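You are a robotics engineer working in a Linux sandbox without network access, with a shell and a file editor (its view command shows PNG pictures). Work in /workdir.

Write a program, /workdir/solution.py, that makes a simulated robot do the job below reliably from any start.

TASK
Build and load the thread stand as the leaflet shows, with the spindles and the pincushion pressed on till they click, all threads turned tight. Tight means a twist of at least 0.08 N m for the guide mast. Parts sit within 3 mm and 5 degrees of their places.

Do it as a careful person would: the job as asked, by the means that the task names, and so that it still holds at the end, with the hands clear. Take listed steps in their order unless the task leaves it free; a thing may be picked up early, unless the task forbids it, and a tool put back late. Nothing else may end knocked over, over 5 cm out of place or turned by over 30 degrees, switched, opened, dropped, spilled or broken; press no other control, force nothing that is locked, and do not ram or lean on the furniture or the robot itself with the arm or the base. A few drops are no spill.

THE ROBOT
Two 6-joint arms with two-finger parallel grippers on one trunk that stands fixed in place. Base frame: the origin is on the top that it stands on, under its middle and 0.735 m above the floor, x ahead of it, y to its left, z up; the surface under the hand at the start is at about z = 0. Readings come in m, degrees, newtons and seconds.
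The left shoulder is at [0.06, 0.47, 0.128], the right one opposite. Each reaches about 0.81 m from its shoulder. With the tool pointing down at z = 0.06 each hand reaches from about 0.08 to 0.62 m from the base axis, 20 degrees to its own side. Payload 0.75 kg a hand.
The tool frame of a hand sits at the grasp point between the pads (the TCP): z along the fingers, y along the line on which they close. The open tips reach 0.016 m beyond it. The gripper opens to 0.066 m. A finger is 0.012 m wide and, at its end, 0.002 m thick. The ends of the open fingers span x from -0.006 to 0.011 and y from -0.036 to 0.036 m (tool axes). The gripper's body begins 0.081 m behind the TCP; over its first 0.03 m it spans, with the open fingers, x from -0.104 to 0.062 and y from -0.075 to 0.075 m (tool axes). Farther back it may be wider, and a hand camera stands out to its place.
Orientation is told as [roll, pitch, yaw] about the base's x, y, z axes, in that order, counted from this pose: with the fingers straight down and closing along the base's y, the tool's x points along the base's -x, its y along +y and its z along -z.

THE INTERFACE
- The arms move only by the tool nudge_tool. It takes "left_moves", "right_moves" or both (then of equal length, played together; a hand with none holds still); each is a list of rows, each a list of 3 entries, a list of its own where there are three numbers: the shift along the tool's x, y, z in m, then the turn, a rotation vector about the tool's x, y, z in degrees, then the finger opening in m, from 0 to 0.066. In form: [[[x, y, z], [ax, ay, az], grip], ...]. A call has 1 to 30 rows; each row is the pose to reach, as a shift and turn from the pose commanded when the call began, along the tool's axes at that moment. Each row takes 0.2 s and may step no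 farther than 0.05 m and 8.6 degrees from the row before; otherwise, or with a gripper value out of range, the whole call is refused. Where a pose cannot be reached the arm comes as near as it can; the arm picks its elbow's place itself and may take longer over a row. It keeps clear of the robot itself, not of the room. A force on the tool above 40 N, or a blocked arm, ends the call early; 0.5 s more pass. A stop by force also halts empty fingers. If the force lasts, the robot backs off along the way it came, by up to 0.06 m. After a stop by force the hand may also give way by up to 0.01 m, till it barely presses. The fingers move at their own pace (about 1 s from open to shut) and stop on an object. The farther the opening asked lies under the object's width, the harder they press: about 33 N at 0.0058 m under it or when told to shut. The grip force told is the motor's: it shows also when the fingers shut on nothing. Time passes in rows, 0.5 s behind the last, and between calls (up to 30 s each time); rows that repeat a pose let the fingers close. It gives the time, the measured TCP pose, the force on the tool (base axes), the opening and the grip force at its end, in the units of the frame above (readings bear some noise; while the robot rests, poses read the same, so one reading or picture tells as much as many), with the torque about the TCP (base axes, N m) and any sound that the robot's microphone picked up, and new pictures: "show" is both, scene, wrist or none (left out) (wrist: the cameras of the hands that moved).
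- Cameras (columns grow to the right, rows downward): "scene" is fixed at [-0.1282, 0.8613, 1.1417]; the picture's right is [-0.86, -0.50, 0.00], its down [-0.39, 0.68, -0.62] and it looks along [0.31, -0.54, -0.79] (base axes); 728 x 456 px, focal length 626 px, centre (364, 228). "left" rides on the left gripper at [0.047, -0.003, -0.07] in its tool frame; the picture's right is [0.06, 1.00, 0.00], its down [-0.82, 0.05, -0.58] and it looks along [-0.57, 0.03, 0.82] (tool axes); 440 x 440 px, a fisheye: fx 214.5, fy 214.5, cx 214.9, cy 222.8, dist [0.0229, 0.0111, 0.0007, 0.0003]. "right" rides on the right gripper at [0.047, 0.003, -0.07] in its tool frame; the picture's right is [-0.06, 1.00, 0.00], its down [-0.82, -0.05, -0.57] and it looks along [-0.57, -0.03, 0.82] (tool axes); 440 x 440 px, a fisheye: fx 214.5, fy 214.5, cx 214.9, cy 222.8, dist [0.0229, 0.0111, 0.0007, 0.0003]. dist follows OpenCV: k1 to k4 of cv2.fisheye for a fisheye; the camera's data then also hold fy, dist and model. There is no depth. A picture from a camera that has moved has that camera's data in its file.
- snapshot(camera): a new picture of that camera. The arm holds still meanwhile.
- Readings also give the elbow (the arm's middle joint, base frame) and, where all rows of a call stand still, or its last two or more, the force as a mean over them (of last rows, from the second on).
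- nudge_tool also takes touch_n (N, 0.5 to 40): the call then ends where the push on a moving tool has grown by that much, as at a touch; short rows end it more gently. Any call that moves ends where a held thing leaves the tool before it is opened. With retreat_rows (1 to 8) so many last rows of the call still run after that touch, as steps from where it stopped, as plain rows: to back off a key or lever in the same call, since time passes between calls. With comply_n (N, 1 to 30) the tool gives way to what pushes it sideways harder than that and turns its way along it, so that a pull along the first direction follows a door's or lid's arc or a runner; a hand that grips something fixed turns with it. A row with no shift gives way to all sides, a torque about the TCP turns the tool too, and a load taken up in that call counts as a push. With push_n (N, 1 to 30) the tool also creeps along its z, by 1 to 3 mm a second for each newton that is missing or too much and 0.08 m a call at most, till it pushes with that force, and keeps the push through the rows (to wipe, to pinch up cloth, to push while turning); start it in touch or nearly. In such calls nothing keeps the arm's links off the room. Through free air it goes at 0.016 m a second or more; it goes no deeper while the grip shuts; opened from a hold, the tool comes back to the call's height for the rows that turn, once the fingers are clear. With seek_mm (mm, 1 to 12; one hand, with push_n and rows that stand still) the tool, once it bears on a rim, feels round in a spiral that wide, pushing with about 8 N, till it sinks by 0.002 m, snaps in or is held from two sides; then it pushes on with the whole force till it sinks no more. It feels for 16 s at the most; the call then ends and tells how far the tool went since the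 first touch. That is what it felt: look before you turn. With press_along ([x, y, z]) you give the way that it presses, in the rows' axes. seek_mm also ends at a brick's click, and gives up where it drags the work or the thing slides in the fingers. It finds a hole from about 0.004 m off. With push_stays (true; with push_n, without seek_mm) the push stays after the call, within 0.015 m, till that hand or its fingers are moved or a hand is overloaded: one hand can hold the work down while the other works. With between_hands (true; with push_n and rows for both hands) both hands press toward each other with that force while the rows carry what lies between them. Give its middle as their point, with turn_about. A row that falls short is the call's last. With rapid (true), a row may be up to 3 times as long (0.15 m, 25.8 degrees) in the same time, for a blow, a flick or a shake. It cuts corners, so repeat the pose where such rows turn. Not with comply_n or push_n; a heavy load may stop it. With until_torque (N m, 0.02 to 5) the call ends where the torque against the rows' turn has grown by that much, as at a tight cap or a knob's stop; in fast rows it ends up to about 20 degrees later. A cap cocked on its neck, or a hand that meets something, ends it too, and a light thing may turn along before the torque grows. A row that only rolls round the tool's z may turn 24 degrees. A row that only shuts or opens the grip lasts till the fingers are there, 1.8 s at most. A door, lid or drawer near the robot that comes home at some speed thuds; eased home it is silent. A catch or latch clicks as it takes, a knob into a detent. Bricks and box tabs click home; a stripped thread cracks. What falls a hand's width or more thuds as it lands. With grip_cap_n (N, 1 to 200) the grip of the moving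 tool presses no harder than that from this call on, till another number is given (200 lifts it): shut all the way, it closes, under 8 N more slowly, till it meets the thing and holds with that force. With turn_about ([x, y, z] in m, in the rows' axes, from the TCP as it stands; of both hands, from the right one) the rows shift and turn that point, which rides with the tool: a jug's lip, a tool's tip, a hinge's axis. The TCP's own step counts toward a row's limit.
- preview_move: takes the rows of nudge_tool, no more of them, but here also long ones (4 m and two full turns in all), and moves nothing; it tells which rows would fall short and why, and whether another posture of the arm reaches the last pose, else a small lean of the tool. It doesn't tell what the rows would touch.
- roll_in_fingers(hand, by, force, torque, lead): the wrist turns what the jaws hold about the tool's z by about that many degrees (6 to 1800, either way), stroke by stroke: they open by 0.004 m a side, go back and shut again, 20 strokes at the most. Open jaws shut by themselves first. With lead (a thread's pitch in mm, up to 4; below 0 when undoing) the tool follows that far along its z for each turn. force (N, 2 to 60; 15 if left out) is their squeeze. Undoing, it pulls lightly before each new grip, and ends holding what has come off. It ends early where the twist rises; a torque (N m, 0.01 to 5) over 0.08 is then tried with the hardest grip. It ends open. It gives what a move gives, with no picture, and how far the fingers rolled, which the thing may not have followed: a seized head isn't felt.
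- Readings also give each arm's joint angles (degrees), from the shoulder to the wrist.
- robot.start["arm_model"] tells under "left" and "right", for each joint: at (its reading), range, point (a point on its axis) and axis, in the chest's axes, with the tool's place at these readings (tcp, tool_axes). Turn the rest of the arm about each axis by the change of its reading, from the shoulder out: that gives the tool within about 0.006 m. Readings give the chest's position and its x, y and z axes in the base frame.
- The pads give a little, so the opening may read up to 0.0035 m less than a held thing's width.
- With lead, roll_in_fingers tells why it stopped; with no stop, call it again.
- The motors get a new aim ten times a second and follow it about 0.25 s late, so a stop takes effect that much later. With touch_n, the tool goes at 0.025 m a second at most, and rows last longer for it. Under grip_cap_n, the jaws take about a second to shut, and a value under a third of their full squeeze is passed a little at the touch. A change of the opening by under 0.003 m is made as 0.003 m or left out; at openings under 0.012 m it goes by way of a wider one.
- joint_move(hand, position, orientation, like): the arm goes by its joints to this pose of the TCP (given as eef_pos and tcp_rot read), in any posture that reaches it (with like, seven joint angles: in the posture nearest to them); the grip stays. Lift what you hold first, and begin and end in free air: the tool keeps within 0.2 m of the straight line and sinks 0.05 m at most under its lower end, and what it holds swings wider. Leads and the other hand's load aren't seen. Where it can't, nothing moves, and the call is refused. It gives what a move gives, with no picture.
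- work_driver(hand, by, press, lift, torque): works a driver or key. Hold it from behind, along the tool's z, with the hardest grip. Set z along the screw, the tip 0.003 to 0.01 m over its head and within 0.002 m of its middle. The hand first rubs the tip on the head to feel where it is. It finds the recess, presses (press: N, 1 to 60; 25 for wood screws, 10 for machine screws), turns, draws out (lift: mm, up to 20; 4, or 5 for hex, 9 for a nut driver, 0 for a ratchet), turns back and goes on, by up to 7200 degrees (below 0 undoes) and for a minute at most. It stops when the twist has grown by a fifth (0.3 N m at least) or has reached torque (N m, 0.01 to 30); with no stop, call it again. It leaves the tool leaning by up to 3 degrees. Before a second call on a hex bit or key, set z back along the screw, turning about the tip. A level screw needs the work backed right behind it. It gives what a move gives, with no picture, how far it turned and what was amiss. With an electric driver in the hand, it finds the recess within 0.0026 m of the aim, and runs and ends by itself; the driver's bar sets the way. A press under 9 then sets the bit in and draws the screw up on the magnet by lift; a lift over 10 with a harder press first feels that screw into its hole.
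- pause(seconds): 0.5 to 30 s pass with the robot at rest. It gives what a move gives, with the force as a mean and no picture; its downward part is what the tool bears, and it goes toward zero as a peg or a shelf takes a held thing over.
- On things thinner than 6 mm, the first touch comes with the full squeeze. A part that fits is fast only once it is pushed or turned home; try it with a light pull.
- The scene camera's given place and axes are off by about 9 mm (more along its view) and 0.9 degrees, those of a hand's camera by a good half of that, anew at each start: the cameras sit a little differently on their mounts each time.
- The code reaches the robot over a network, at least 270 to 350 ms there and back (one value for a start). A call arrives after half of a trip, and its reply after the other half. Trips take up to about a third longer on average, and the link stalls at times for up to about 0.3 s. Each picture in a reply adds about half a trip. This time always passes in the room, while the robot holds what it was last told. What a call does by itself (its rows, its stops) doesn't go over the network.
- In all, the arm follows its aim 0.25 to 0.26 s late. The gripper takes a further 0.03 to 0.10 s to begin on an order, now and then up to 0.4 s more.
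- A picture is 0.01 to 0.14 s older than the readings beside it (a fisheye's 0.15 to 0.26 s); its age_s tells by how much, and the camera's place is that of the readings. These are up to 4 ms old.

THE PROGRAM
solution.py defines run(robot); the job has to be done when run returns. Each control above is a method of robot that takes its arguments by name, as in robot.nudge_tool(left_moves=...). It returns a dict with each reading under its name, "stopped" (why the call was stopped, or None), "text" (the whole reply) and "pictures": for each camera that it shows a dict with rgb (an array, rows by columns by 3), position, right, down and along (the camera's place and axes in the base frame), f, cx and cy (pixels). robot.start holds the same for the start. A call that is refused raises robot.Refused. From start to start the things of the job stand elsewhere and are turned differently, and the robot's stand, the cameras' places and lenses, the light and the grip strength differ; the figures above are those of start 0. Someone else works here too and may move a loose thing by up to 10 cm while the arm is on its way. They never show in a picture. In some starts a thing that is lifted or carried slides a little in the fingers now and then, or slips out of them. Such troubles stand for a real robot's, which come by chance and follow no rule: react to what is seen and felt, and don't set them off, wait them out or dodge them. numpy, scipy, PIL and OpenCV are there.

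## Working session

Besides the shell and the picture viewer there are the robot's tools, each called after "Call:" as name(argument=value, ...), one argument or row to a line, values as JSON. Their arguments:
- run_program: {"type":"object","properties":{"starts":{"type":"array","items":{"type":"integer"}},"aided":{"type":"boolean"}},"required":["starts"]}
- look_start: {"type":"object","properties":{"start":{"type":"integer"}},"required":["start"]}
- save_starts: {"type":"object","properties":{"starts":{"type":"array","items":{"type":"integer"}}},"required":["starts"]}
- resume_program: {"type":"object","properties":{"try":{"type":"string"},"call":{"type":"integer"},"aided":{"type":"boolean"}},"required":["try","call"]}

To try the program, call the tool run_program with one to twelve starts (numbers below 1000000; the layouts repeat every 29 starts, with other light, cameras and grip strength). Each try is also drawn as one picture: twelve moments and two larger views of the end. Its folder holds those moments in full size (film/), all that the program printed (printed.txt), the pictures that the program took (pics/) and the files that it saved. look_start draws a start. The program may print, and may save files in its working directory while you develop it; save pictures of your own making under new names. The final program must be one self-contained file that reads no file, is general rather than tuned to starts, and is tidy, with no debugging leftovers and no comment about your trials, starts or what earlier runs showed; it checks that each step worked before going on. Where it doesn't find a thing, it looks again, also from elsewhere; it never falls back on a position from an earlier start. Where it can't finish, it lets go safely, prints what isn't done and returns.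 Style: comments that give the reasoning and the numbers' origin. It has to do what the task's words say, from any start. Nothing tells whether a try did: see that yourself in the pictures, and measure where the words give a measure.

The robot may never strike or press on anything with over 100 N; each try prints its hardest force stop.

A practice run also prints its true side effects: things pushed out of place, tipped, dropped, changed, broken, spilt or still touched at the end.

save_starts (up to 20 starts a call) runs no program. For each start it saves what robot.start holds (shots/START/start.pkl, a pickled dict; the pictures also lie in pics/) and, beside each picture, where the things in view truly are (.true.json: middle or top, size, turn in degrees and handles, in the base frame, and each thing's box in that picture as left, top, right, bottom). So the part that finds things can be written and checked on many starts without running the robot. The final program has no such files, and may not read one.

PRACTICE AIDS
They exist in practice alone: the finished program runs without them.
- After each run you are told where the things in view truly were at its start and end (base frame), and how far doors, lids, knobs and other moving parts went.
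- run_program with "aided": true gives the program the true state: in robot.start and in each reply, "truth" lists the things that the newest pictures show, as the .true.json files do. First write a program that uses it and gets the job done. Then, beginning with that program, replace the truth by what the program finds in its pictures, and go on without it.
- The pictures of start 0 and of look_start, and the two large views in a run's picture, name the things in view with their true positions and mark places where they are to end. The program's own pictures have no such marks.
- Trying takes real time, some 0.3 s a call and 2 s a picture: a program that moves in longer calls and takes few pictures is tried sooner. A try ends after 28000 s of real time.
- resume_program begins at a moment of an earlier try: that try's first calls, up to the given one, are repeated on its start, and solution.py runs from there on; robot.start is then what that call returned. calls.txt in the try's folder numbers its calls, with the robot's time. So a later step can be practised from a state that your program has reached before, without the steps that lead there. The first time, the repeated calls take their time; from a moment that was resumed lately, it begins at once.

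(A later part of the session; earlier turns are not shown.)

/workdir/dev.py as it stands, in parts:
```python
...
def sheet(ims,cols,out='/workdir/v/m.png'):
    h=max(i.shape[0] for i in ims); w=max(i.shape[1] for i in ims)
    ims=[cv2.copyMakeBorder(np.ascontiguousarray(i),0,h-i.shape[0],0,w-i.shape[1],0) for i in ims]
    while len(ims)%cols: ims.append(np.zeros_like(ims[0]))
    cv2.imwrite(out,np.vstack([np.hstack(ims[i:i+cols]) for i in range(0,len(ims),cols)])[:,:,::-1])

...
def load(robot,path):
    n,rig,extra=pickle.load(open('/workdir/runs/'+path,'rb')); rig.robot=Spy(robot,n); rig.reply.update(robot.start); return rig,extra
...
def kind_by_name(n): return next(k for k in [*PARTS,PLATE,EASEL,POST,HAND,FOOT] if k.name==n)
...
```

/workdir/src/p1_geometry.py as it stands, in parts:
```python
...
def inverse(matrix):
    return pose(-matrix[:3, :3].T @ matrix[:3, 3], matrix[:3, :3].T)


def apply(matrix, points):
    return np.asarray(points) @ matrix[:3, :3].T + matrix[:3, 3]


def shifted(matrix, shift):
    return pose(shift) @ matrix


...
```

```bash
cd /workdir && cat src/p8_handling.py
```

```text
# ----------------------------------------------------------------------------
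# Looking round, taking parts and putting them down.
# ----------------------------------------------------------------------------
# For the left hand, and mirrored for the right: x, y, z in m, yaw and lean in degrees. The
# first looks lie over all that can stand on the table; the resting hand is out of the other's way.
FIRST_LOOK = (0.27, 0.20, 0.22, 0, 25)
SURVEY = [(0.30, 0.10, 0.22, -40, 0), (0.22, 0.10, 0.21, -70, -10), (0.37, 0.12, 0.21, -15, 10),
          (0.38, 0.30, 0.22, 10, 5), (0.43, 0.43, 0.22, 20, 10), (0.28, 0.36, 0.23, -50, -15)]
REST = (0.34, 0.36, 0.26, 0, 0)
# Where to look, one after the other, for a part that the first looks don't show.
SEARCH_POINTS = [np.array([x, y, 0.02]) for x in (0.2, 0.39, 0.58) for y in (-0.45, -0.25, -0.05, 0.15, 0.33, 0.5)]
# The coloured parts come first, as they can then be left out when the pale ones are sought.
PARTS = {RACK: 1, BAR: 1, CONES[0]: 1, CONES[2]: 1, CUSHION: 1, CONES[1]: 1, BOBBINS[0]: 1, BOBBINS[2]: 1,
         BOBBINS[1]: 1, HOLDER: 3, MAST: 2, SPINDLE: 3}


def posture(hand, x, y, z, yaw, lean):
    return pose((x, SIDE[hand] * y, z), tool_axes(SIDE[hand] * yaw * DEG, lean * DEG))


def play_in_hand(kind):
    """How far a part may sit otherwise in the hand than meant, as a twist about the pads. They fix
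    where it is between them, but it can shift along them and swing about the line on which they close."""
    return np.r_[0.0012, 0.0003, 0.0015, 0.4 * DEG, 0.8 * DEG, (0.01 if kind.round else 0.4) * DEG]


def slid(in_hand, twist):
    return pose(PAD) @ from_twist(twist) @ pose(-PAD) @ in_hand


def track(load, view, camera):
    """Correct the pose of a part in the hand, and tell whether it is recognised. It is taken to
    have slid or swung in the fingers only if that explains clearly more of its edges."""
    outline, back = any_shade(load.kind.outline), inverse(camera)

    def fit_near(start, doubt):
        factor = np.linalg.cholesky(doubt)
        fit = fit_outlines([(view, outline)], lambda z: [back @ slid(start, factor @ z)], 6)
        return fit.found[0] / (fit.seen[0] + 3), slid(start, factor @ fit.z), factor @ np.linalg.inv(fit.weight) @ factor.T

    play = np.diag(play_in_hand(load.kind)) ** 2
    best = kept = fit_near(load.in_hand, load.doubt + 0.1**2 * play)
    if kept[0] < 0.85:
        shifts, leads = MM * np.mgrid[-8:8.1, 0:1, -12:16.1].reshape(3, -1).T, []
        for swing_angle in DEG * np.r_[-40:-10:4, -10:10:2, 10:41:4]:
            swung = slid(load.in_hand, np.r_[0, 0, 0, swing_angle * EY])
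            poses = np.tile(swung, (len(shifts), 1, 1))
            poses[:, :3, 3] += shifts
            merits = rough_merits(view, back @ poses, outline(apply(inverse(swung), camera[:3, 3])))
            leads.append((merits.max() - 0.1 * abs(swing_angle), poses[merits.argmax()]))
        moved = max((fit_near(start, play + np.diag([0, 0, 0, 0, 2 * DEG, 0]) ** 2)
                     for _, start in sorted(leads, key=lambda lead: -lead[0])[:3]), key=lambda fit: fit[0])
        best = moved if moved[0] > kept[0] + 0.1 else kept
    if DEBUG: DEBUG("learn", "track", load.kind.name, to_twist(pose(-PAD) @ best[1] @ inverse(load.in_hand) @ pose(PAD)) * [1e3, 1e3, 1e3, 57, 57, 57], "%.2f %.2f" % (kept[0], moved[0] if kept[0] < 0.85 else 0))
    if best[0] > 0.5:
        load.in_hand, load.doubt = best[1:]
    return best[0] > 0.5


class Handler(Rig):
    def __init__(self, robot):
        super().__init__(robot)
        self.scene = Scene(self.calibration)
        self.racked = list(RACK_SLOTS)

    # Moving.

    def other(self, arm):
        return self.arms["left" if arm.hand == "right" else "right"]

    def check(self, arm, stopped=None):
        """Raise if the last move was stopped, or if the load is no longer between the fingers."""
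        if arm.load is not None and arm.width < 0.4 * arm.load.kind.width:
            name, arm.load = arm.load.kind.name, None
            raise Trouble(f"the {name} slipped out of the {arm.hand} hand")
        if stopped:
            raise Trouble(f"the {arm.hand} hand was stopped: {stopped}")

    def travel(self, arm, goal):
        things = self.scene.things + [Thing(HAND, self.other(arm).tool)]
        self.check(arm, arm.follow(route(self.scene, arm, goal, things) + [goal]))

    def move(self, arm, goal, step):
        self.check(arm, arm.line(goal, step))

    def rest(self, arm):
        goal = posture(arm.hand, *REST)
        if norm(arm.miss(goal)) > 0.04:
            self.travel(arm, goal)

    def use(self, hand):
        self.rest(self.other(self.arms[hand]))
        return self.arms[hand]

    # Looking.

    def learn(self, view, names=("mat", "plate")):
        """Let a view improve the calibration; tells whether it shows the plate where it is taken to be."""
        loads = [Thing(arm.load.kind, arm.tool @ arm.load.in_hand) for arm in self.arms.values() if arm.load]
        self.calibration.locate(view)
        clear = masked(view, loads + [thing for thing in self.scene.things if thing.kind not in (PLATE, POST, FOOT)])
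        found = self.calibration.learn(clear, names)
        if not found.any() and len(names) > 1:
            self.calibration.learn(clear, ["mat"])
        view.jitter = clear.jitter
        self.calibration.locate(view)
        self.scene.update()
        return found[-1] > 25

    def see(self, arm):
        view = self.look(arm.hand)
        view.shows_plate = self.learn(view)
        return view

    def see_point(self, point, earlier=()):
        """A view of a point by the empty hand that is best placed for it, or None."""
        options = [(*viewpoint(self.scene, hand, point, earlier), hand) for hand, arm in self.arms.items() if not arm.load]
        cost, tool, hand = min(options, key=lambda option: option[0] + 2 * norm(self.arms[option[2]].tool[:3, 3] - point))
        if not np.isfinite(cost):
            return None
        arm = self.use(hand)
        arm.grip = OPEN
        self.travel(arm, tool)
        return self.see(arm)

    def survey(self):
        """Calibrate both arms, and find the mat, the base and the easel."""
        views = []
        self.move(self.arms["right"], posture("right", *REST), 0.04)
        for hand, arm in self.arms.items():
            for yaw in (0, -25, 25):  # the fingers have to stand out against what lies behind them
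                self.move(arm, posture(hand, *FIRST_LOOK) @ pose(rotation=about_z(yaw * DEG)), 0.04)
                fingers = []
                for opening in (0.025, 0.045, OPEN):
                    arm.set_grip(opening)
                    fingers.append(self.look(hand))
                if self.calibration.learn_mount(fingers):
                    break
            views.append(fingers[-1])
            for numbers in SURVEY:
                self.move(arm, posture(hand, *numbers), 0.04)
                views.append(self.look(hand))
            self.move(arm, posture(hand, *REST), 0.04)
        self.orient(views)
        return views

    def orient(self, views):
        guess = best_rectangle(from_above(views, MAT_TOP, darkness)[0], MAT_HALF, 0.05, DEG * np.arange(-99, -80, 3))
        self.calibration.doubt("mat", 0.02, 0.03, guess)
        if sum(self.learn(view, ["mat"]) for view in views) < len(views) / 2:
            raise Trouble("the mat isn't found")
        # The mat is grey, so it tells each camera's colour cast.
        grid = apply(self.scene.mat, np.mgrid[-1:1:20j, -1:1:20j, 0:1].reshape(3, -1).T * np.r_[MAT_HALF, 0])
        for view in views:
            self.calibration.locate(view)
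        for hand, white in self.white.items():
            greys = np.vstack([view.colours(view.pixels(grid))[view.shows(view.pixels(grid))] for view in views if view.hand == hand])
            white[:] = np.median(greys / (greys.mean(1, keepdims=True) + 1e-3), 0)
        self.scene.things += [Thing(EASEL, easel_pose(views, self.scene.mat)), self.scene.plate]
        self.find_plate(views)

    def find_plate(self, views):
        self.scene.find_plate(views)
        self.scene.update()
        if sum(self.learn(view) for view in views) < 2:
            raise Trouble("the base isn't found")
        for view in views:
            self.calibration.locate(view)

    def missing(self, kind):
        return PARTS[kind] - len(self.scene.all(kind)) - sum(bool(arm.load and arm.load.kind is kind) for arm in self.arms.values())

    def take_stock(self, views):
        """Enter the missing parts that the views show; gives places where others may be."""
        hints = []
        for kind in PARTS:
            for merit, where in self.scene.find(kind, views, self.missing(kind)) if self.missing(kind) > 0 else ():
                thing = Thing(kind, where)
                self.note("found", kind.name, thing.middle / MM, "tilt %.0f merit %.2f" % (thing.tilt / DEG, merit))
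                if merit < SURE:
                    hints += [thing.middle] * bool(merit > 0.6 * SURE)
                    continue
                self.scene.things.append(thing)
                for post_kind, x in self.racked if kind is RACK else ():
                    self.scene.things.append(Thing(post_kind, None))
                    self.scene.things[-1].carrier, self.scene.things[-1].seat = thing, pose((x, 0, RACK_FLOOR))
                self.scene.update()
        return hints

    def search(self, views=(), near=None):
        """Look round till all parts are known: first near where one was lost, then at what
        might be one, then all over the table, where the least has been seen first."""
        views, points, tried = list(views), list(SEARCH_POINTS), []
        hints = self.take_stock(views) if views else [near * [1, 1, 0] + 0.02 * UP] * (near is not None)
        while any(self.missing(kind) > 0 for kind in PARTS) and points:
            hints = [hint for hint in hints if sum(norm(hint - other) < 0.03 for other in tried) < 1]
            if near is None:
                points.sort(key=lambda point: -min([norm((view.camera[:3, 3] - point)[:2]) for view in views], default=0) - point[0] - self.search_bias(point))
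            else:
                points.sort(key=lambda point: norm(point - near))
            tried.append(hints[0] if hints and len(tried) < 2 * (len(SEARCH_POINTS) - len(points)) + 3 else points.pop(0))
            view = self.see_point(tried[-1], views)
            if view is not None:
                views.append(view)
                hints = self.take_stock(views)

    def search_bias(self, point):
        """The parts of a kind lie together: the pale ones to the left, the coloured to the right."""
        return 0.5 * any(self.missing(kind) > 0 and (point[1] > 0.1) == (kind in (HOLDER, BAR, RACK)) for kind in PARTS)

    def sight(self, arm, thing):
        """Look at a loose part from where the hand is and correct its pose; raise if it is gone."""
        view, anchor = self.see(arm), thing.carrier or thing
        if anchor is thing:
            views = views_of(thing.middle, [view], self.scene.without(thing))
        else:
            views = [masked(view, [post for post in self.scene.things if post.carrier is anchor])]
        merit, where = self.scene.identify(anchor.kind, views, anchor.middle[:2], 0.004, yaw_of(anchor.pose), anchor.pose)
        self.note("sight", anchor.kind.name, (apply(where, anchor.kind.middle) - anchor.middle) / MM, "tilt %.0f merit %.2f" % (angle_between(where[:3, 2], UP) / DEG, merit))
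        if DEBUG and views: DEBUG("picture", views[0], where, anchor.kind)
        if merit < SURE:
            self.scene.forget(anchor)
            raise Trouble(f"the {anchor.kind.name} is no longer where it was")
        anchor.pose = where
        self.scene.update()

    def sight_load(self, arm, view):
        """Correct the pose of a part in the hand. It is taken to have slid in the fingers only
        if that explains clearly more of its edges."""
        load, pad, view = arm.load, pose(PAD), masked(view, [])
        camera, near = inverse(self.calibration.camera_in_tool(arm.hand)), apply(load.in_hand, load.kind.points)
        view.cover(apply(view.tool, near[near[:, 2] < PAD[2]]), free=1)  # the fingers lie behind that end
        options = []
        for slide, handicap in ((0.1, 1.0), (2.5, 0.88)):
            factor = np.linalg.cholesky(load.doubt + np.diag(slide * play_in_hand(load.kind)) ** 2)

            def in_hand(z):
                return pad @ from_twist(factor @ z) @ inverse(pad) @ load.in_hand

            fit = fit_outlines([(view, load.kind.outline)], lambda z: [camera @ in_hand(z)], 6)
            options.append((handicap * fit.found[0] / (fit.seen[0] + 1), in_hand(fit.z), factor @ np.linalg.inv(fit.weight) @ factor.T))
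        merit, where, doubt = max(options, key=lambda option: option[0])
        self.note("in hand", load.kind.name, to_twist(inverse(pad) @ where @ inverse(load.in_hand) @ pad) * [1e3, 1e3, 1e3, 57, 57, 57], np.array([o[0] for o in options]), fit.seen, "foot", where[:3, 3] / MM)
        if DEBUG: DEBUG("picture", view, view.tool @ where, load.kind)
        if merit > 0.4:
            load.in_hand, load.doubt = where, doubt

    # Taking and putting down.

    def pick(self, move):
        arm, thing, kind = self.use(move.hand), move.thing, move.thing.kind
        tool = pick_station(self.scene, arm.hand, thing, move.hold)[1]
        arm.grip, rise, planned = pick_opening(thing), pick_rise(thing), tool
        self.travel(arm, shifted(tool, rise * UP))
        for height, step in ((0.022, 0.009), (0.0, 0.004)):
            self.sight(arm, thing)
            tool = turned_like(kind, thing.pose, move.hold, tool)
            if norm(tool[:3, 3] - planned[:3, 3]) > 0.012 or norm(to_twist(inverse(tool) @ planned)[3:]) > 12 * DEG:
                self.move(arm, shifted(planned, rise * UP), 0.012)
                raise Trouble(f"the {kind.name} lies otherwise than it seemed")
            self.move(arm, shifted(tool, height * UP), step)
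        miss = arm.miss(tool, PAD)
        if norm(miss[:2]) > 0.0025 or miss[2] < -0.0015:
            self.move(arm, tool, 0.004)
        self.note("pick", kind.name, arm.hand, miss / MM, arm.miss(tool, PAD) / MM, "lean %.0f" % (angle_between(tool[:3, 2], -UP) / DEG))
        if norm(arm.miss(tool, PAD)) < 0.005:
            arm.set_grip(0)
        if not -0.0035 < arm.width - kind.width < 0.004:
            width = arm.width
            self.let_go(arm, pick_opening(thing), rise)
            raise Trouble(f"the fingers met {width / MM:.0f} mm instead of the {kind.name}")
        # The pads have drawn the part to their middle and its axis into their plane.
        in_hand = inverse(arm.tool) @ thing.pose
        grip = apply(in_hand, apply(move.hold, PAD) * UP)
        rotation = turn_onto(in_hand[:3, 2], in_hand[:3, 2] * [1, 0, 1]) @ in_hand[:3, :3]
        if not kind.round:
            rotation = turn_onto(rotation[:, 1], np.sign(rotation[1, 1]) * EY) @ rotation
        thing.in_hand = pose(grip * [1, 0, 1], rotation) @ pose(-apply(move.hold, PAD) * UP)
        thing.doubt = np.diag(play_in_hand(kind)) ** 2
        if thing.carrier is not None and thing.carrier.kind is RACK:
            self.racked.remove((kind, thing.seat[0, 3]))
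        thing.carrier, arm.load = None, thing
        self.scene.forget(thing)
        self.move(arm, shifted(arm.tool, rise * UP), 0.008)
        self.sight_load(arm, self.see(arm))
        return arm

    def let_go(self, arm, opening, rise):
        """Open the fingers where they are and draw the hand up."""
        arm.relax()
        arm.set_grip(opening)
        thing, arm.load = arm.load, None
        if thing is not None:
            thing.pose = arm.tool @ thing.in_hand
            self.scene.things.append(thing)
        self.move(arm, shifted(arm.tool, rise * UP), 0.008)

    def carry(self, arm, goal):
        """Bring the load over its goal; gives the tool's pose at the goal."""
        cost, tool = place_station(self.scene, arm.hand, arm.load, inverse(arm.load.in_hand), goal)
        if not np.isfinite(cost):
            raise Trouble(f"the {arm.load.kind.name} is held so that it can't be put in its place")
        self.travel(arm, shifted(tool, goal.rise * UP))
        return tool

    def put_down(self, arm, goal):
        thing = arm.load
        tool = self.carry(arm, goal)
        for height, step in ((0.015, 0.009), (-0.0015, 0.003)):
            self.sight_load(arm, self.see(arm))
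            where = self.scene.rested(thing.kind, apply(goal.where, thing.kind.middle)[:2], goal.where[:3, :3])
            tool = turned_like(thing.kind, where, inverse(thing.in_hand), tool)
            self.move(arm, shifted(tool, height * UP), step)
        self.note("put down", thing.kind.name, arm.miss(tool) / MM)
        self.let_go(arm, pick_opening(thing), goal.rise)
        thing.pose = self.scene.rested(thing.kind, thing.middle[:2], goal.where[:3, :3])
        self.sight(arm, thing)

    def set_aside(self, thing, hand, keep_out=()):
        """Put a part upright, or nearer to that, where this hand can take it well."""
        # One that is upside down is first let go a little short of lying on its side.
        move = NO_MOVE
        for tilt in [0.0] * (thing.tilt < 135 * DEG) + [rest + 17 * DEG for rest in thing.kind.rests[:1] if thing.tilt > 50 * DEG]:
            for hands in ({hand}, set(SIDE)) if move is NO_MOVE else ():
                if move.cost > 5:
                    spots = free_spots(self.scene, thing, tilt, hands, keep_out)
                    move = min(move, best_move(self.scene, thing, *spots), key=lambda move: move.cost)
        if move is NO_MOVE:
            raise Trouble(f"no hand can move the {thing.kind.name}")
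        self.note("aside", thing.kind.name, move.hand, thing.middle / MM, move.goal.where[:3, 3] / MM, "%.1f" % move.cost)
        self.put_down(self.pick(move), move.goal)

    def note(self, *words):
        self.robot.note(*words)
```

```bash
cd /workdir && cat src/p9_job.py
```

```text
# ----------------------------------------------------------------------------
# The job, in the leaflet's order.
# ----------------------------------------------------------------------------
# place: where the part's foot ends on the plate; entry: how far over that it first meets what
# it goes on; dip: how much deeper it is then pushed, to feel if it slides on; catch: how far
# off it may be for that, from the bores' clearance and the chamfers.
Step = namedtuple("Step", "kind place entry dip catch")
SPINDLE_DEPTH, SPINDLE_HEIGHT, MAST_SHOULDER = 0.010, 0.080, 0.136
STEPS = ([Step(MAST, stud, 0.009, 0.0055, 0.0009) for stud in STUDS]
         + [Step(CUSHION, PEG, 0.009, 0.005, 0.0009)]
         + [Step(SPINDLE, hole - SPINDLE_DEPTH * UP, SPINDLE_DEPTH, 0.006, 0.0009) for hole in HOLES]
         + [Step(HOLDER, hole, SPINDLE_HEIGHT, 0.009, 0.0012) for hole in HOLES]
         + [Step(cone, hole + 0.003 * UP, SPINDLE_HEIGHT - 0.003, 0.012, 0.004) for cone, hole in zip(CONES, HOLES)]
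         + [Step(bobbin, pin, 0.016, 0.007, 0.0009) for bobbin, pin in zip(BOBBINS, PINS)]
         + [Step(BAR, np.mean(STUDS, 0) + MAST_SHOULDER * UP, 0.013, 0.012, 0.0012)])
ATTEMPTS, PECKS = 8, 10
TIGHT = 0.1  # N m; the task asks for 0.08, and the reading is good to a few hundredths
THREAD_PITCH = 0.001  # the studs are M6
STROKE = 150 * DEG  # to either side of the last joint's middle


class Builder(Handler):
    def __init__(self, robot):
        super().__init__(robot)
        self.done = {}  # the number of each finished step, and its part

    def goal(self, step):
        return Goal(self.scene.plate.pose @ pose(step.place), step.entry + 0.035, FINE_SPAN)

    # The base.

    def sight_plate(self, arm):
        """A view that shows the base where it is taken to be; raise if it has gone."""
        view = self.see(arm)
        if not view.shows_plate:
            self.calibration.doubt("plate", 0.008, 0.05)
            if not self.learn(view):
                self.plate_lost = True
                raise Trouble("the base is no longer where it was")
        return view

    plate_lost = False

    def seek_plate(self):
        views = []
        for offset in ((0, 0.08), (0, -0.08), (0.1, 0), (0, 0.2), (0, -0.2), (-0.1, 0)):
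            view = self.see_point(self.scene.plate.middle + [*offset, 0], views)
            views += [view] * (view is not None)
            if len(views) >= 3:
                with contextlib.suppress(Trouble):
                    self.find_plate(views)
                    self.plate_lost = False
                    return
        raise Trouble("the base isn't found")

    def arrange_plate(self):
        """Slide the base, with the way cleared first, till the left hand reaches both studs."""
        for _ in range(12):
            if awkwardness(self.scene, self.scene.plate.pose) < 1:
                return
            slide = best_slide(self.scene)
            self.note("slide to", slide.path[-1][:2, 3] / MM, yaw_of(slide.path[-1]) / DEG, [t.kind.name for t in slide.blockers], awkwardness(self.scene, slide.path[-1]))
            for thing in slide.blockers:
                self.set_aside(thing, "left", [Thing(PLATE, where) for where in slide.path])
            self.slide(slide)
        raise Trouble("the base doesn't stay where it is slid to")

    def slide(self, slide):
        plate = self.scene.plate
        for hand, (width, hold) in slide.grips.items():
            arm = self.use(hand) if hand == "left" else self.arms[hand]
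            arm.grip = width + PICK_GAP
            self.travel(arm, shifted(plate.pose @ hold, 0.06 * UP))
            for height, step in ((0.018, 0.009), (0.0, 0.004)):
                self.sight_plate(arm)
                self.move(arm, shifted(plate.pose @ hold, height * UP), step)
            self.note("handle", hand, arm.miss(plate.pose @ hold) / MM)
        for hand, (width, _) in slide.grips.items():
            self.arms[hand].set_grip(0)
        held = all(self.arms[hand].width > 0.4 * width for hand, (width, _) in slide.grips.items())
        if held:
            start, end = plate.pose, slide.path[-1]
            count = 2 + int(norm(end[:3, 3] - start[:3, 3]) / 0.006 + abs(wrap(yaw_of(end) - yaw_of(start))) / (2.5 * DEG))
            holds = {hand: inverse(start) @ arm.tool for hand, arm in self.arms.items()}
            self.follow({hand: [where @ hold for where in plate_path(start, end, count)[1:] + [end]] for hand, hold in holds.items()})
            # The two hands tell where the base has got to.
            before, after = (np.array([apply(where, PAD) for where in tools])[:, :2]
                             for tools in (holds.values(), [arm.tool for arm in self.arms.values()]))
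            yaw = np.angle(complex(*(after[0] - after[1])) / complex(*(before[0] - before[1])))
            self.calibration.doubt("plate", 0.005, 0.05, (*(after.mean(0) - about_z(yaw)[:2, :2] @ before.mean(0)), yaw))
            self.scene.update()
        for hand, (width, _) in slide.grips.items():
            self.let_go(self.arms[hand], width + PICK_GAP, 0.06)
        for arm in self.arms.values():
            self.sight_plate(arm)
        self.note("slid", plate.pose[:2, 3] / MM, yaw_of(plate.pose) / DEG, held)

    # Mounting a part.

    def fetch(self, step):
        """Take a part for this step in a hold in which it can be mounted; one that no hand can
        take so is first set down upright, or handed on by way of the table."""
        for hops in range(5):
            things, goal = self.scene.loose(step.kind), self.goal(step)
            if not things:
                raise Trouble(f"no {step.kind.name} is found")
            move = min((best_move(self.scene, thing, [goal]) for thing in things), key=lambda move: move.cost)
            ideal, hand = min((cost + place_station(self.scene, hand, things[0], hold, goal)[0], hand)
                              for hand in SIDE for cost, hold in holds_of(step.kind, range(-40, 41, 10)))
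            self.note("fetch", step.kind.name, move.hand, "%.1f/%.1f" % (move.cost, ideal))
            if move.cost < ideal + 3 + 3 * hops:
                return self.pick(move)
            if not np.isfinite(ideal):
                break
            self.set_aside(min(things, key=lambda thing: thing.tilt), hand)
        raise Trouble(f"no hand can bring the {step.kind.name} to its place")

    def thread_on(self, arm, step, tool):
        """Lower the load onto its stud, hole or pin. The pictures place it within a millimetre or
        so; each peck that meets a rim rules out the errors for which it would have gone in."""
        kind, rng = step.kind, np.random.default_rng(0)
        errors = rng.standard_normal((1500, 3)) * [0.0007, 0.0007, 0 if kind.round else 0.25 * DEG]
        errors[::5] *= 2.8
        errors[0], weights = 0, np.ones(len(errors))

        def chance(aim):
            ends = [aim - errors + [0, 1, 0] * (x * (aim - errors)[:, 2:]) for x in ((0,) if kind.round else (-0.11, 0.11))]
            return np.prod([np.exp(-(np.hypot(*end[:, :2].T) / step.catch) ** 4) for end in ends], 0)

        def aimed(aim, height):
            where = self.goal(step).where @ flat_pose(*aim, height)
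            return turned_like(kind, where, inverse(arm.load.in_hand), tool)

        def offset():
            where = inverse(self.goal(step).where) @ arm.tool @ arm.load.in_hand
            return np.r_[where[:2, 3], wrap(2 * yaw_of(where)) / 2 * (not kind.round)], where[2, 3]

        aim = errors[0]
        for peck in range(PECKS):
            self.move(arm, aimed(aim, step.entry + 0.02), 0.005)
            self.sight_load(arm, self.sight_plate(arm))
            for height in (0.011, 0.003):
                self.move(arm, aimed(aim, step.entry + height), 0.004)
            before = offset()[0]
            self.check(arm, arm.follow(between(arm.tool, aimed(aim, step.entry - step.dip), 0.002)))
            reached, height = offset()
            self.note("peck", kind.name, "aim", aim * [1e3, 1e3, 57], "before", before * [1e3, 1e3, 57], "at", reached * [1e3, 1e3, 57], "sunk %.1f" % ((step.entry - height) / MM))
            if height < step.entry - step.dip * (0.5 if kind.round else 0.7):
                return aimed(reached, 0.0)
            self.check(arm, arm.follow(between(aimed(aim, step.entry - step.dip), aimed(aim, step.entry + 0.008), 0.005), touching=True))
            weights *= 1 - 0.85 * chance(before)
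            aim = max(errors[:300], key=lambda aim: chance(aim) @ weights)
        raise Trouble(f"the {kind.name} doesn't go on")

    def screw(self, arm):
        """Turn a mast that the hand holds on the wrist's axis, stroke by stroke. Once it bears,
        it is turned on till the pads slip on it, which they do at about 0.2 N m."""
        arm.roll(arm.roll_to(-STROKE))  # backward at first, for the threads to find each other
        turned = 0.0
        for _ in range(12):
            angle = arm.roll_to(STROKE)
            bears = "torque" in (arm.roll(angle, THREAD_PITCH * angle / (2 * np.pi), until_torque=TIGHT)["stopped"] or "")
            turned += angle - arm.roll_to(STROKE)
            self.note("stroke", "%.0f" % (turned / DEG), bears, arm.width)
            arm.set_grip(MAST.width + RELEASE_GAP)
            arm.roll(arm.roll_to(-STROKE))
            arm.set_grip(0)
            if arm.width < 0.6 * MAST.width:
                break
            if bears:
                twists = [-arm.roll(25 * DEG, step=8 * DEG)[arm.hand + "_wrist_torque"][2] for _ in range(4)]
                self.note("twists", twists)
                if sorted(np.abs(twists))[-2] > TIGHT:
                    arm.set_grip(MAST.width + RELEASE_GAP)
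                    return
        arm.set_grip(MAST.width + RELEASE_GAP)
        raise Trouble("the mast doesn't get tight")

    def clicked(self):
        return any("snap" in sound or "click" in sound for sound in self.sounds)

    def press(self, arm, forces):
        """Push straight down ever harder till it clicks, or till the hand sinks with no click."""
        top = arm.tool[2, 3]
        for force in forces:
            if self.clicked() or arm.tool[2, 3] < top - 0.008:
                break
            reply = arm.hold_still(5, push_n=force, press_along=list(-arm.tool[2, :3]))
            self.note("press", force, "%.1f" % ((top - arm.tool[2, 3]) / MM), self.sounds, reply["stopped"])

    def press_on_top(self, arm, thing):
        """Press with the shut fingertips, as a part that needs more than their friction slides in them."""
        top = pose(apply(thing.pose, 2 * thing.kind.middle))
        tools = [tool for lean in (0, 15, -15) for tool in spun(thing.kind, top) @ holding(0, lean * DEG, np.array([0.003, 0, 0.016]))]
        cost, index = best_station(self.scene, arm.hand, tools, 0.0, 0.04, self.scene.without(thing), limit=FINE_SPAN)
        if np.isfinite(cost):
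            self.travel(arm, shifted(tools[index], 0.04 * UP))
            arm.set_grip(0)
            for height in (0.015, 0.007, -0.002):
                self.move(arm, shifted(tools[index], height * UP), 0.004)
            self.press(arm, (10, 16, 22, 28, 34))
            arm.relax()
            self.move(arm, shifted(arm.tool, 0.04 * UP), 0.008)

    def seated(self, thing, views):
        """Whether the views show a part in its seat."""
        near = views_of(thing.middle, views, self.scene.without(thing))
        where, merit = fit_pose(thing.kind, near, thing.pose, 0.0007, 0.002, 0.7 * DEG, 0 if thing.kind.round else 0.3 * DEG)
        self.note("seated", thing.kind.name, (where[:3, 3] - thing.pose[:3, 3]) / MM, "%.2f" % merit)
        if DEBUG and near: DEBUG("picture", near[0], where, thing.kind)
        return merit > 0.4 and norm(where[:3, 3] - thing.pose[:3, 3]) < 0.003

    def mount(self, step):
        arm = next((arm for arm in self.arms.values() if arm.load), None) or self.fetch(step)
        thing, kind = arm.load, step.kind
        self.sounds.clear()
        tool = self.thread_on(arm, step, self.carry(arm, self.goal(step)))
        if kind is not MAST:
            self.move(arm, shifted(tool, -0.002 * UP), 0.005)
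        self.note("down", kind.name, arm.miss(tool) / MM, arm.force, self.sounds)
        if kind in (CUSHION, SPINDLE):
            self.press(arm, (6, 10, 15, 20, 26))
        thing.carrier, thing.seat = self.scene.plate, pose(step.place)
        if kind is MAST:
            arm.relax()
            arm.load = None
            self.scene.things.append(thing)
            self.screw(arm)
            self.calibration.doubt("plate", 0.002, 0.01)
            self.move(arm, shifted(arm.tool, 0.055 * UP), 0.008)
        else:
            self.let_go(arm, kind.width + RELEASE_GAP, 0.06)
            self.calibration.doubt("plate", 0.001, 0.005)
        self.scene.update()
        views = [self.sight_plate(arm)]
        if kind in (CUSHION, SPINDLE) and not self.clicked():
            self.press_on_top(arm, thing)
        self.seated(thing, views)
        return thing

    def recover(self):
        for arm in self.arms.values():
            if arm.load is None and arm.tool[2, 3] < 0.1:
                self.let_go(arm, max(arm.width, 0.02), 0.05)
        if self.plate_lost:
            self.seek_plate()
        near = min((arm.tool[:3, 3] for arm in self.arms.values()), key=lambda point: point[2])
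        self.search(near=near)

    def build(self):
        for number, step in enumerate(STEPS):
            for attempt in range(ATTEMPTS):
                if number in self.done:
                    break
                try:
                    if attempt:
                        self.recover()
                    if step.kind is MAST:
                        self.arrange_plate()
                    self.done[number] = self.mount(step)
                    if DEBUG: DEBUG("step", self, number)
                except Trouble as trouble:
                    print(f"{step.kind.name}: {trouble}")
                    self.note("TROUBLE", trouble)
                    if DEBUG: DEBUG("trouble", self, number)
            if number not in self.done:
                raise Trouble(f"the {step.kind.name} isn't mounted")
        for arm in self.arms.values():
            self.rest(arm)
```

```bash
cd /workdir && cat t60.py && time python3 t60.py spindle mast 2>&1 | tail -50 | cut -c1-200
```

```text
import dev
from dev import *
P=pickle.load(open('inhand025.pkl','rb')); last=None; msg=[]
dev.DEBUG=lambda *a:msg.append(a[-2:])
ims=[]
for o in P:
    k=kind_by_name(o['kind']); v=o['view']
    if len(sys.argv)>1 and not any(a in k.name for a in sys.argv[1:]): continue
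    H=inverse(v.tool)@o['pose']
    if last is None or last[0]!=k or last[1]!=o['run'] or o['n']-last[2]>10:
        t=Thing(k,None); pitch=np.arctan2(H[0,2],-H[2,2]); up=v.tool[2,:3]; true=np.arctan2(up[0],-up[2])
        t.in_hand=slid(H,np.r_[0,0,0,0,pitch-true,0]); t.doubt=np.diag(play_in_hand(k))**2; print()
    last=(k,o['run'],o['n']); t0=time.time(); ok=track(t,v,o['cit'])
    print(o['run'][-1],o['n'],k.name[-8:],'err',((apply(t.in_hand,k.middle)-o['true_c'])/MM).round(1),'' if o['has_base'] else '?','tilt %.0f/%d'%(angle_between((v.tool@t.in_hand)[:3,2],UP)/DEG,o['true_tilt']),msg[-1][0][[0,2,4]].round(1),msg[-1][1],'' if ok else 'LOST',end=' | ' if len(msg)%2 else '\n')
print('%.2f'%(time.time()-t0))

3 97 mast err [1.7 0.7 1. ]  tilt 1/1 [ 0.   0.  -0.9] 0.70 0.71  | 3 100 mast err [ 1.1 -0.4 -0.6]  tilt 0/0 [-0.1  0.2 -0.1] 0.70 0.75 

3 144 mast err [ 2.  -0.2  0.5]  tilt 1/1 [ 0.2 -0.1 -0.4] 0.75 0.67  | 3 147 mast err [ 0.2  0.8 -0.5]  tilt 0/0 [-0.1  0.2 -0. ] 0.68 0.71 
3 153 mast err [-2.3  0.7 -1. ]  tilt 0/2 [-0.4 -0.7  0.3] 0.50 0.61  | 3 159 mast err [-0.2  0.9 -0.9]  tilt 3/3 [0.4 0.9 2.5] 0.53 0.64 
3 165 mast err [-0.5  0.9 -0.1]  tilt 2/3 [-0.1 -0.1  0.1] 0.56 0.60  | 3 171 mast err [ 0.1  0.9 -1.6]  tilt 3/4 [ 0.9 -1.8  1.2] 0.52 0.62 
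3 177 mast err [-0.   0.3 -1.5]  tilt 3/4 [-0.1  0.1  0.2] 0.65 0.71  | 
3 264 spindle err [3.7 0.5 1.1]  tilt 0/0 [-0.5  0.7  0.1] 0.79 0.80 
3 268 spindle err [-0.8 -0.2  0.8]  tilt 1/1 [ 0.1 -0.1  0.1] 0.82 0.64  | 
3 287 spindle err [-1.2  0.2  2. ]  tilt 0/0 [-0.8  1.2 -0.1] 0.86 0.00 
3 290 spindle err [-5.1  4.9  4.4]  tilt 5/1 [-1.1  3.4  4.1] 0.70 0.83  | 3 296 spindle err [-6.   4.2  1. ]  tilt 4/4 [ 1.2 -4.2 -1.1] 0.49 0.72 
3 302 spindle err [-4.8  4.  -3.5]  tilt 5/6 [ 2.  -3.8  0.5] 0.55 0.76  | 3 308 spindle err [-8.4  4.2  6.8]  tilt 12/9 [-5.4  9.4  6.6] 0.49 0.73 
3 314 spindle err [-10.3   4.6   7.8]  tilt 14/10 [-1.5  1.4  2.3] 0.54 0.67  | 
3 343 spindle err [-7.1  2.3  1.6]  tilt 0/0 [-0.3  0.3  0.2] 0.83 0.74 
3 347 spindle err [-0.2  0.1  0.9]  tilt 0/0 [-0.2  0.2  0.1] 0.83 0.84  | 
4 89 mast err [ 3.  -0.  -0.7]  tilt 1/0 [ 0.2 -0.1 -1.1] 0.74 0.75 
4 92 mast err [ 1.9  0.2 -1.8]  tilt 0/1 [ 0.1 -0.4 -0.1] 0.67 0.68  | 4 98 mast err [ 1.5  0.1 -1.4]  tilt 0/0 [ 0.1 -0.  -0.1] 0.69 0.71 

4 138 mast err [3.3 0.8 1.1]  tilt 2/1 [ 2.6 13.1  1.5] 0.59 0.75  | 4 141 mast err [1.2 1.2 0.3]  tilt 1/2 [ 0.1 -0.3  0.1] 0.66 0.53 
4 147 mast err [-2.3  0.7  2.3]  tilt 4/3 [-1.7 -9.5 -4.9] 0.44 0.69  | 4 153 mast err [-2.8  1.8  1.5]  tilt 1/3 [ 0.  -0.3  0.1] 0.69 0.74 

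4 217 spindle err [ 1.6  0.9 -0. ]  tilt 1/1 [-0.6  0.6 -0.6] 0.85 0.83  | 4 221 spindle err [-0.9 -0.9  0.4]  tilt 1/1 [ 0.1  0.2 -0. ] 0.67 0.76 

4 238 spindle err [0.4 0.4 0.3]  tilt 1/0 [-0.3  0.3 -0.4] 0.85 0.85  | 4 241 spindle err [-1.3  0.7  0.6]  tilt 0/0 [-0.   0.5  0. ] 0.78 0.79 

4 257 spindle err [1.4 0.9 0.4]  tilt 0/0 [-0.5  0.5 -0. ] 0.85 0.85  | 4 261 spindle err [ 0.2 -0.3  0.8]  tilt 0/0 [-0.1  0.3  0.1] 0.71 0.77 
4 267 spindle err [-5.9  0.1 17.9]  tilt 3/4 [-6.  16.5 -2.7] 0.61 0.77  | 4 273 spindle err [-5.8  0.7 18. ]  tilt 3/4 [-0.1  0.5 -0.1] 0.70 0.76 
4 279 spindle err [-11.8   0.7  29.1]  tilt 2/5 [-7.  10.5  0.9] 0.64 0.79  | 4 285 spindle err [-12.2   1.5  29.7]  tilt 3/5 [ 0.   0.2 -0.4] 0.75 0.70 
4 291 spindle err [-10.    0.3  24. ]  tilt 2/3 [ 5.9 -3.3 -5.8] 0.45 0.75  | 4 297 spindle err [-19.3   0.8   3.5]  tilt 25/6 [  6.4 -12.9 -23.5] 0.49 0.79 
4 303 spindle err [-13.2   0.3  -4.5]  tilt 16/2 [ 6.2 -8.4 -0.5] 0.62 0.85  | 4 309 spindle err [-9.9  0.  -6.9]  tilt 17/0 [ 1.5 -0.8 -0.5] 0.52 0.73 
0.91
real	0m36.822s
user	0m33.634s
sys	0m2.937s
```

```bash
cd /workdir && cat > t63.py <<'EOF'
import dev
from dev import *
P=pickle.load(open('inhand025.pkl','rb')); ims=[]
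for o in P:
    if (int(o['run'][-1])*1000+o['n']) in map(int,sys.argv[1:]):
        k=kind_by_name(o['kind']); v=o['view']; H=inverse(v.tool)@o['pose']
        H=shifted(H,o['true_c']-apply(H,k.middle))
        ims.append(cv2.resize(np.uint8(255*(v.rgb[40:330,165:275]/255)**.7),None,fx=3,fy=3,interpolation=cv2.INTER_CUBIC))
sheet(ims,len(ims))
EOF
python3 t63.py 4261 4267 4297 3290 4147
```

```text
(no output)
```

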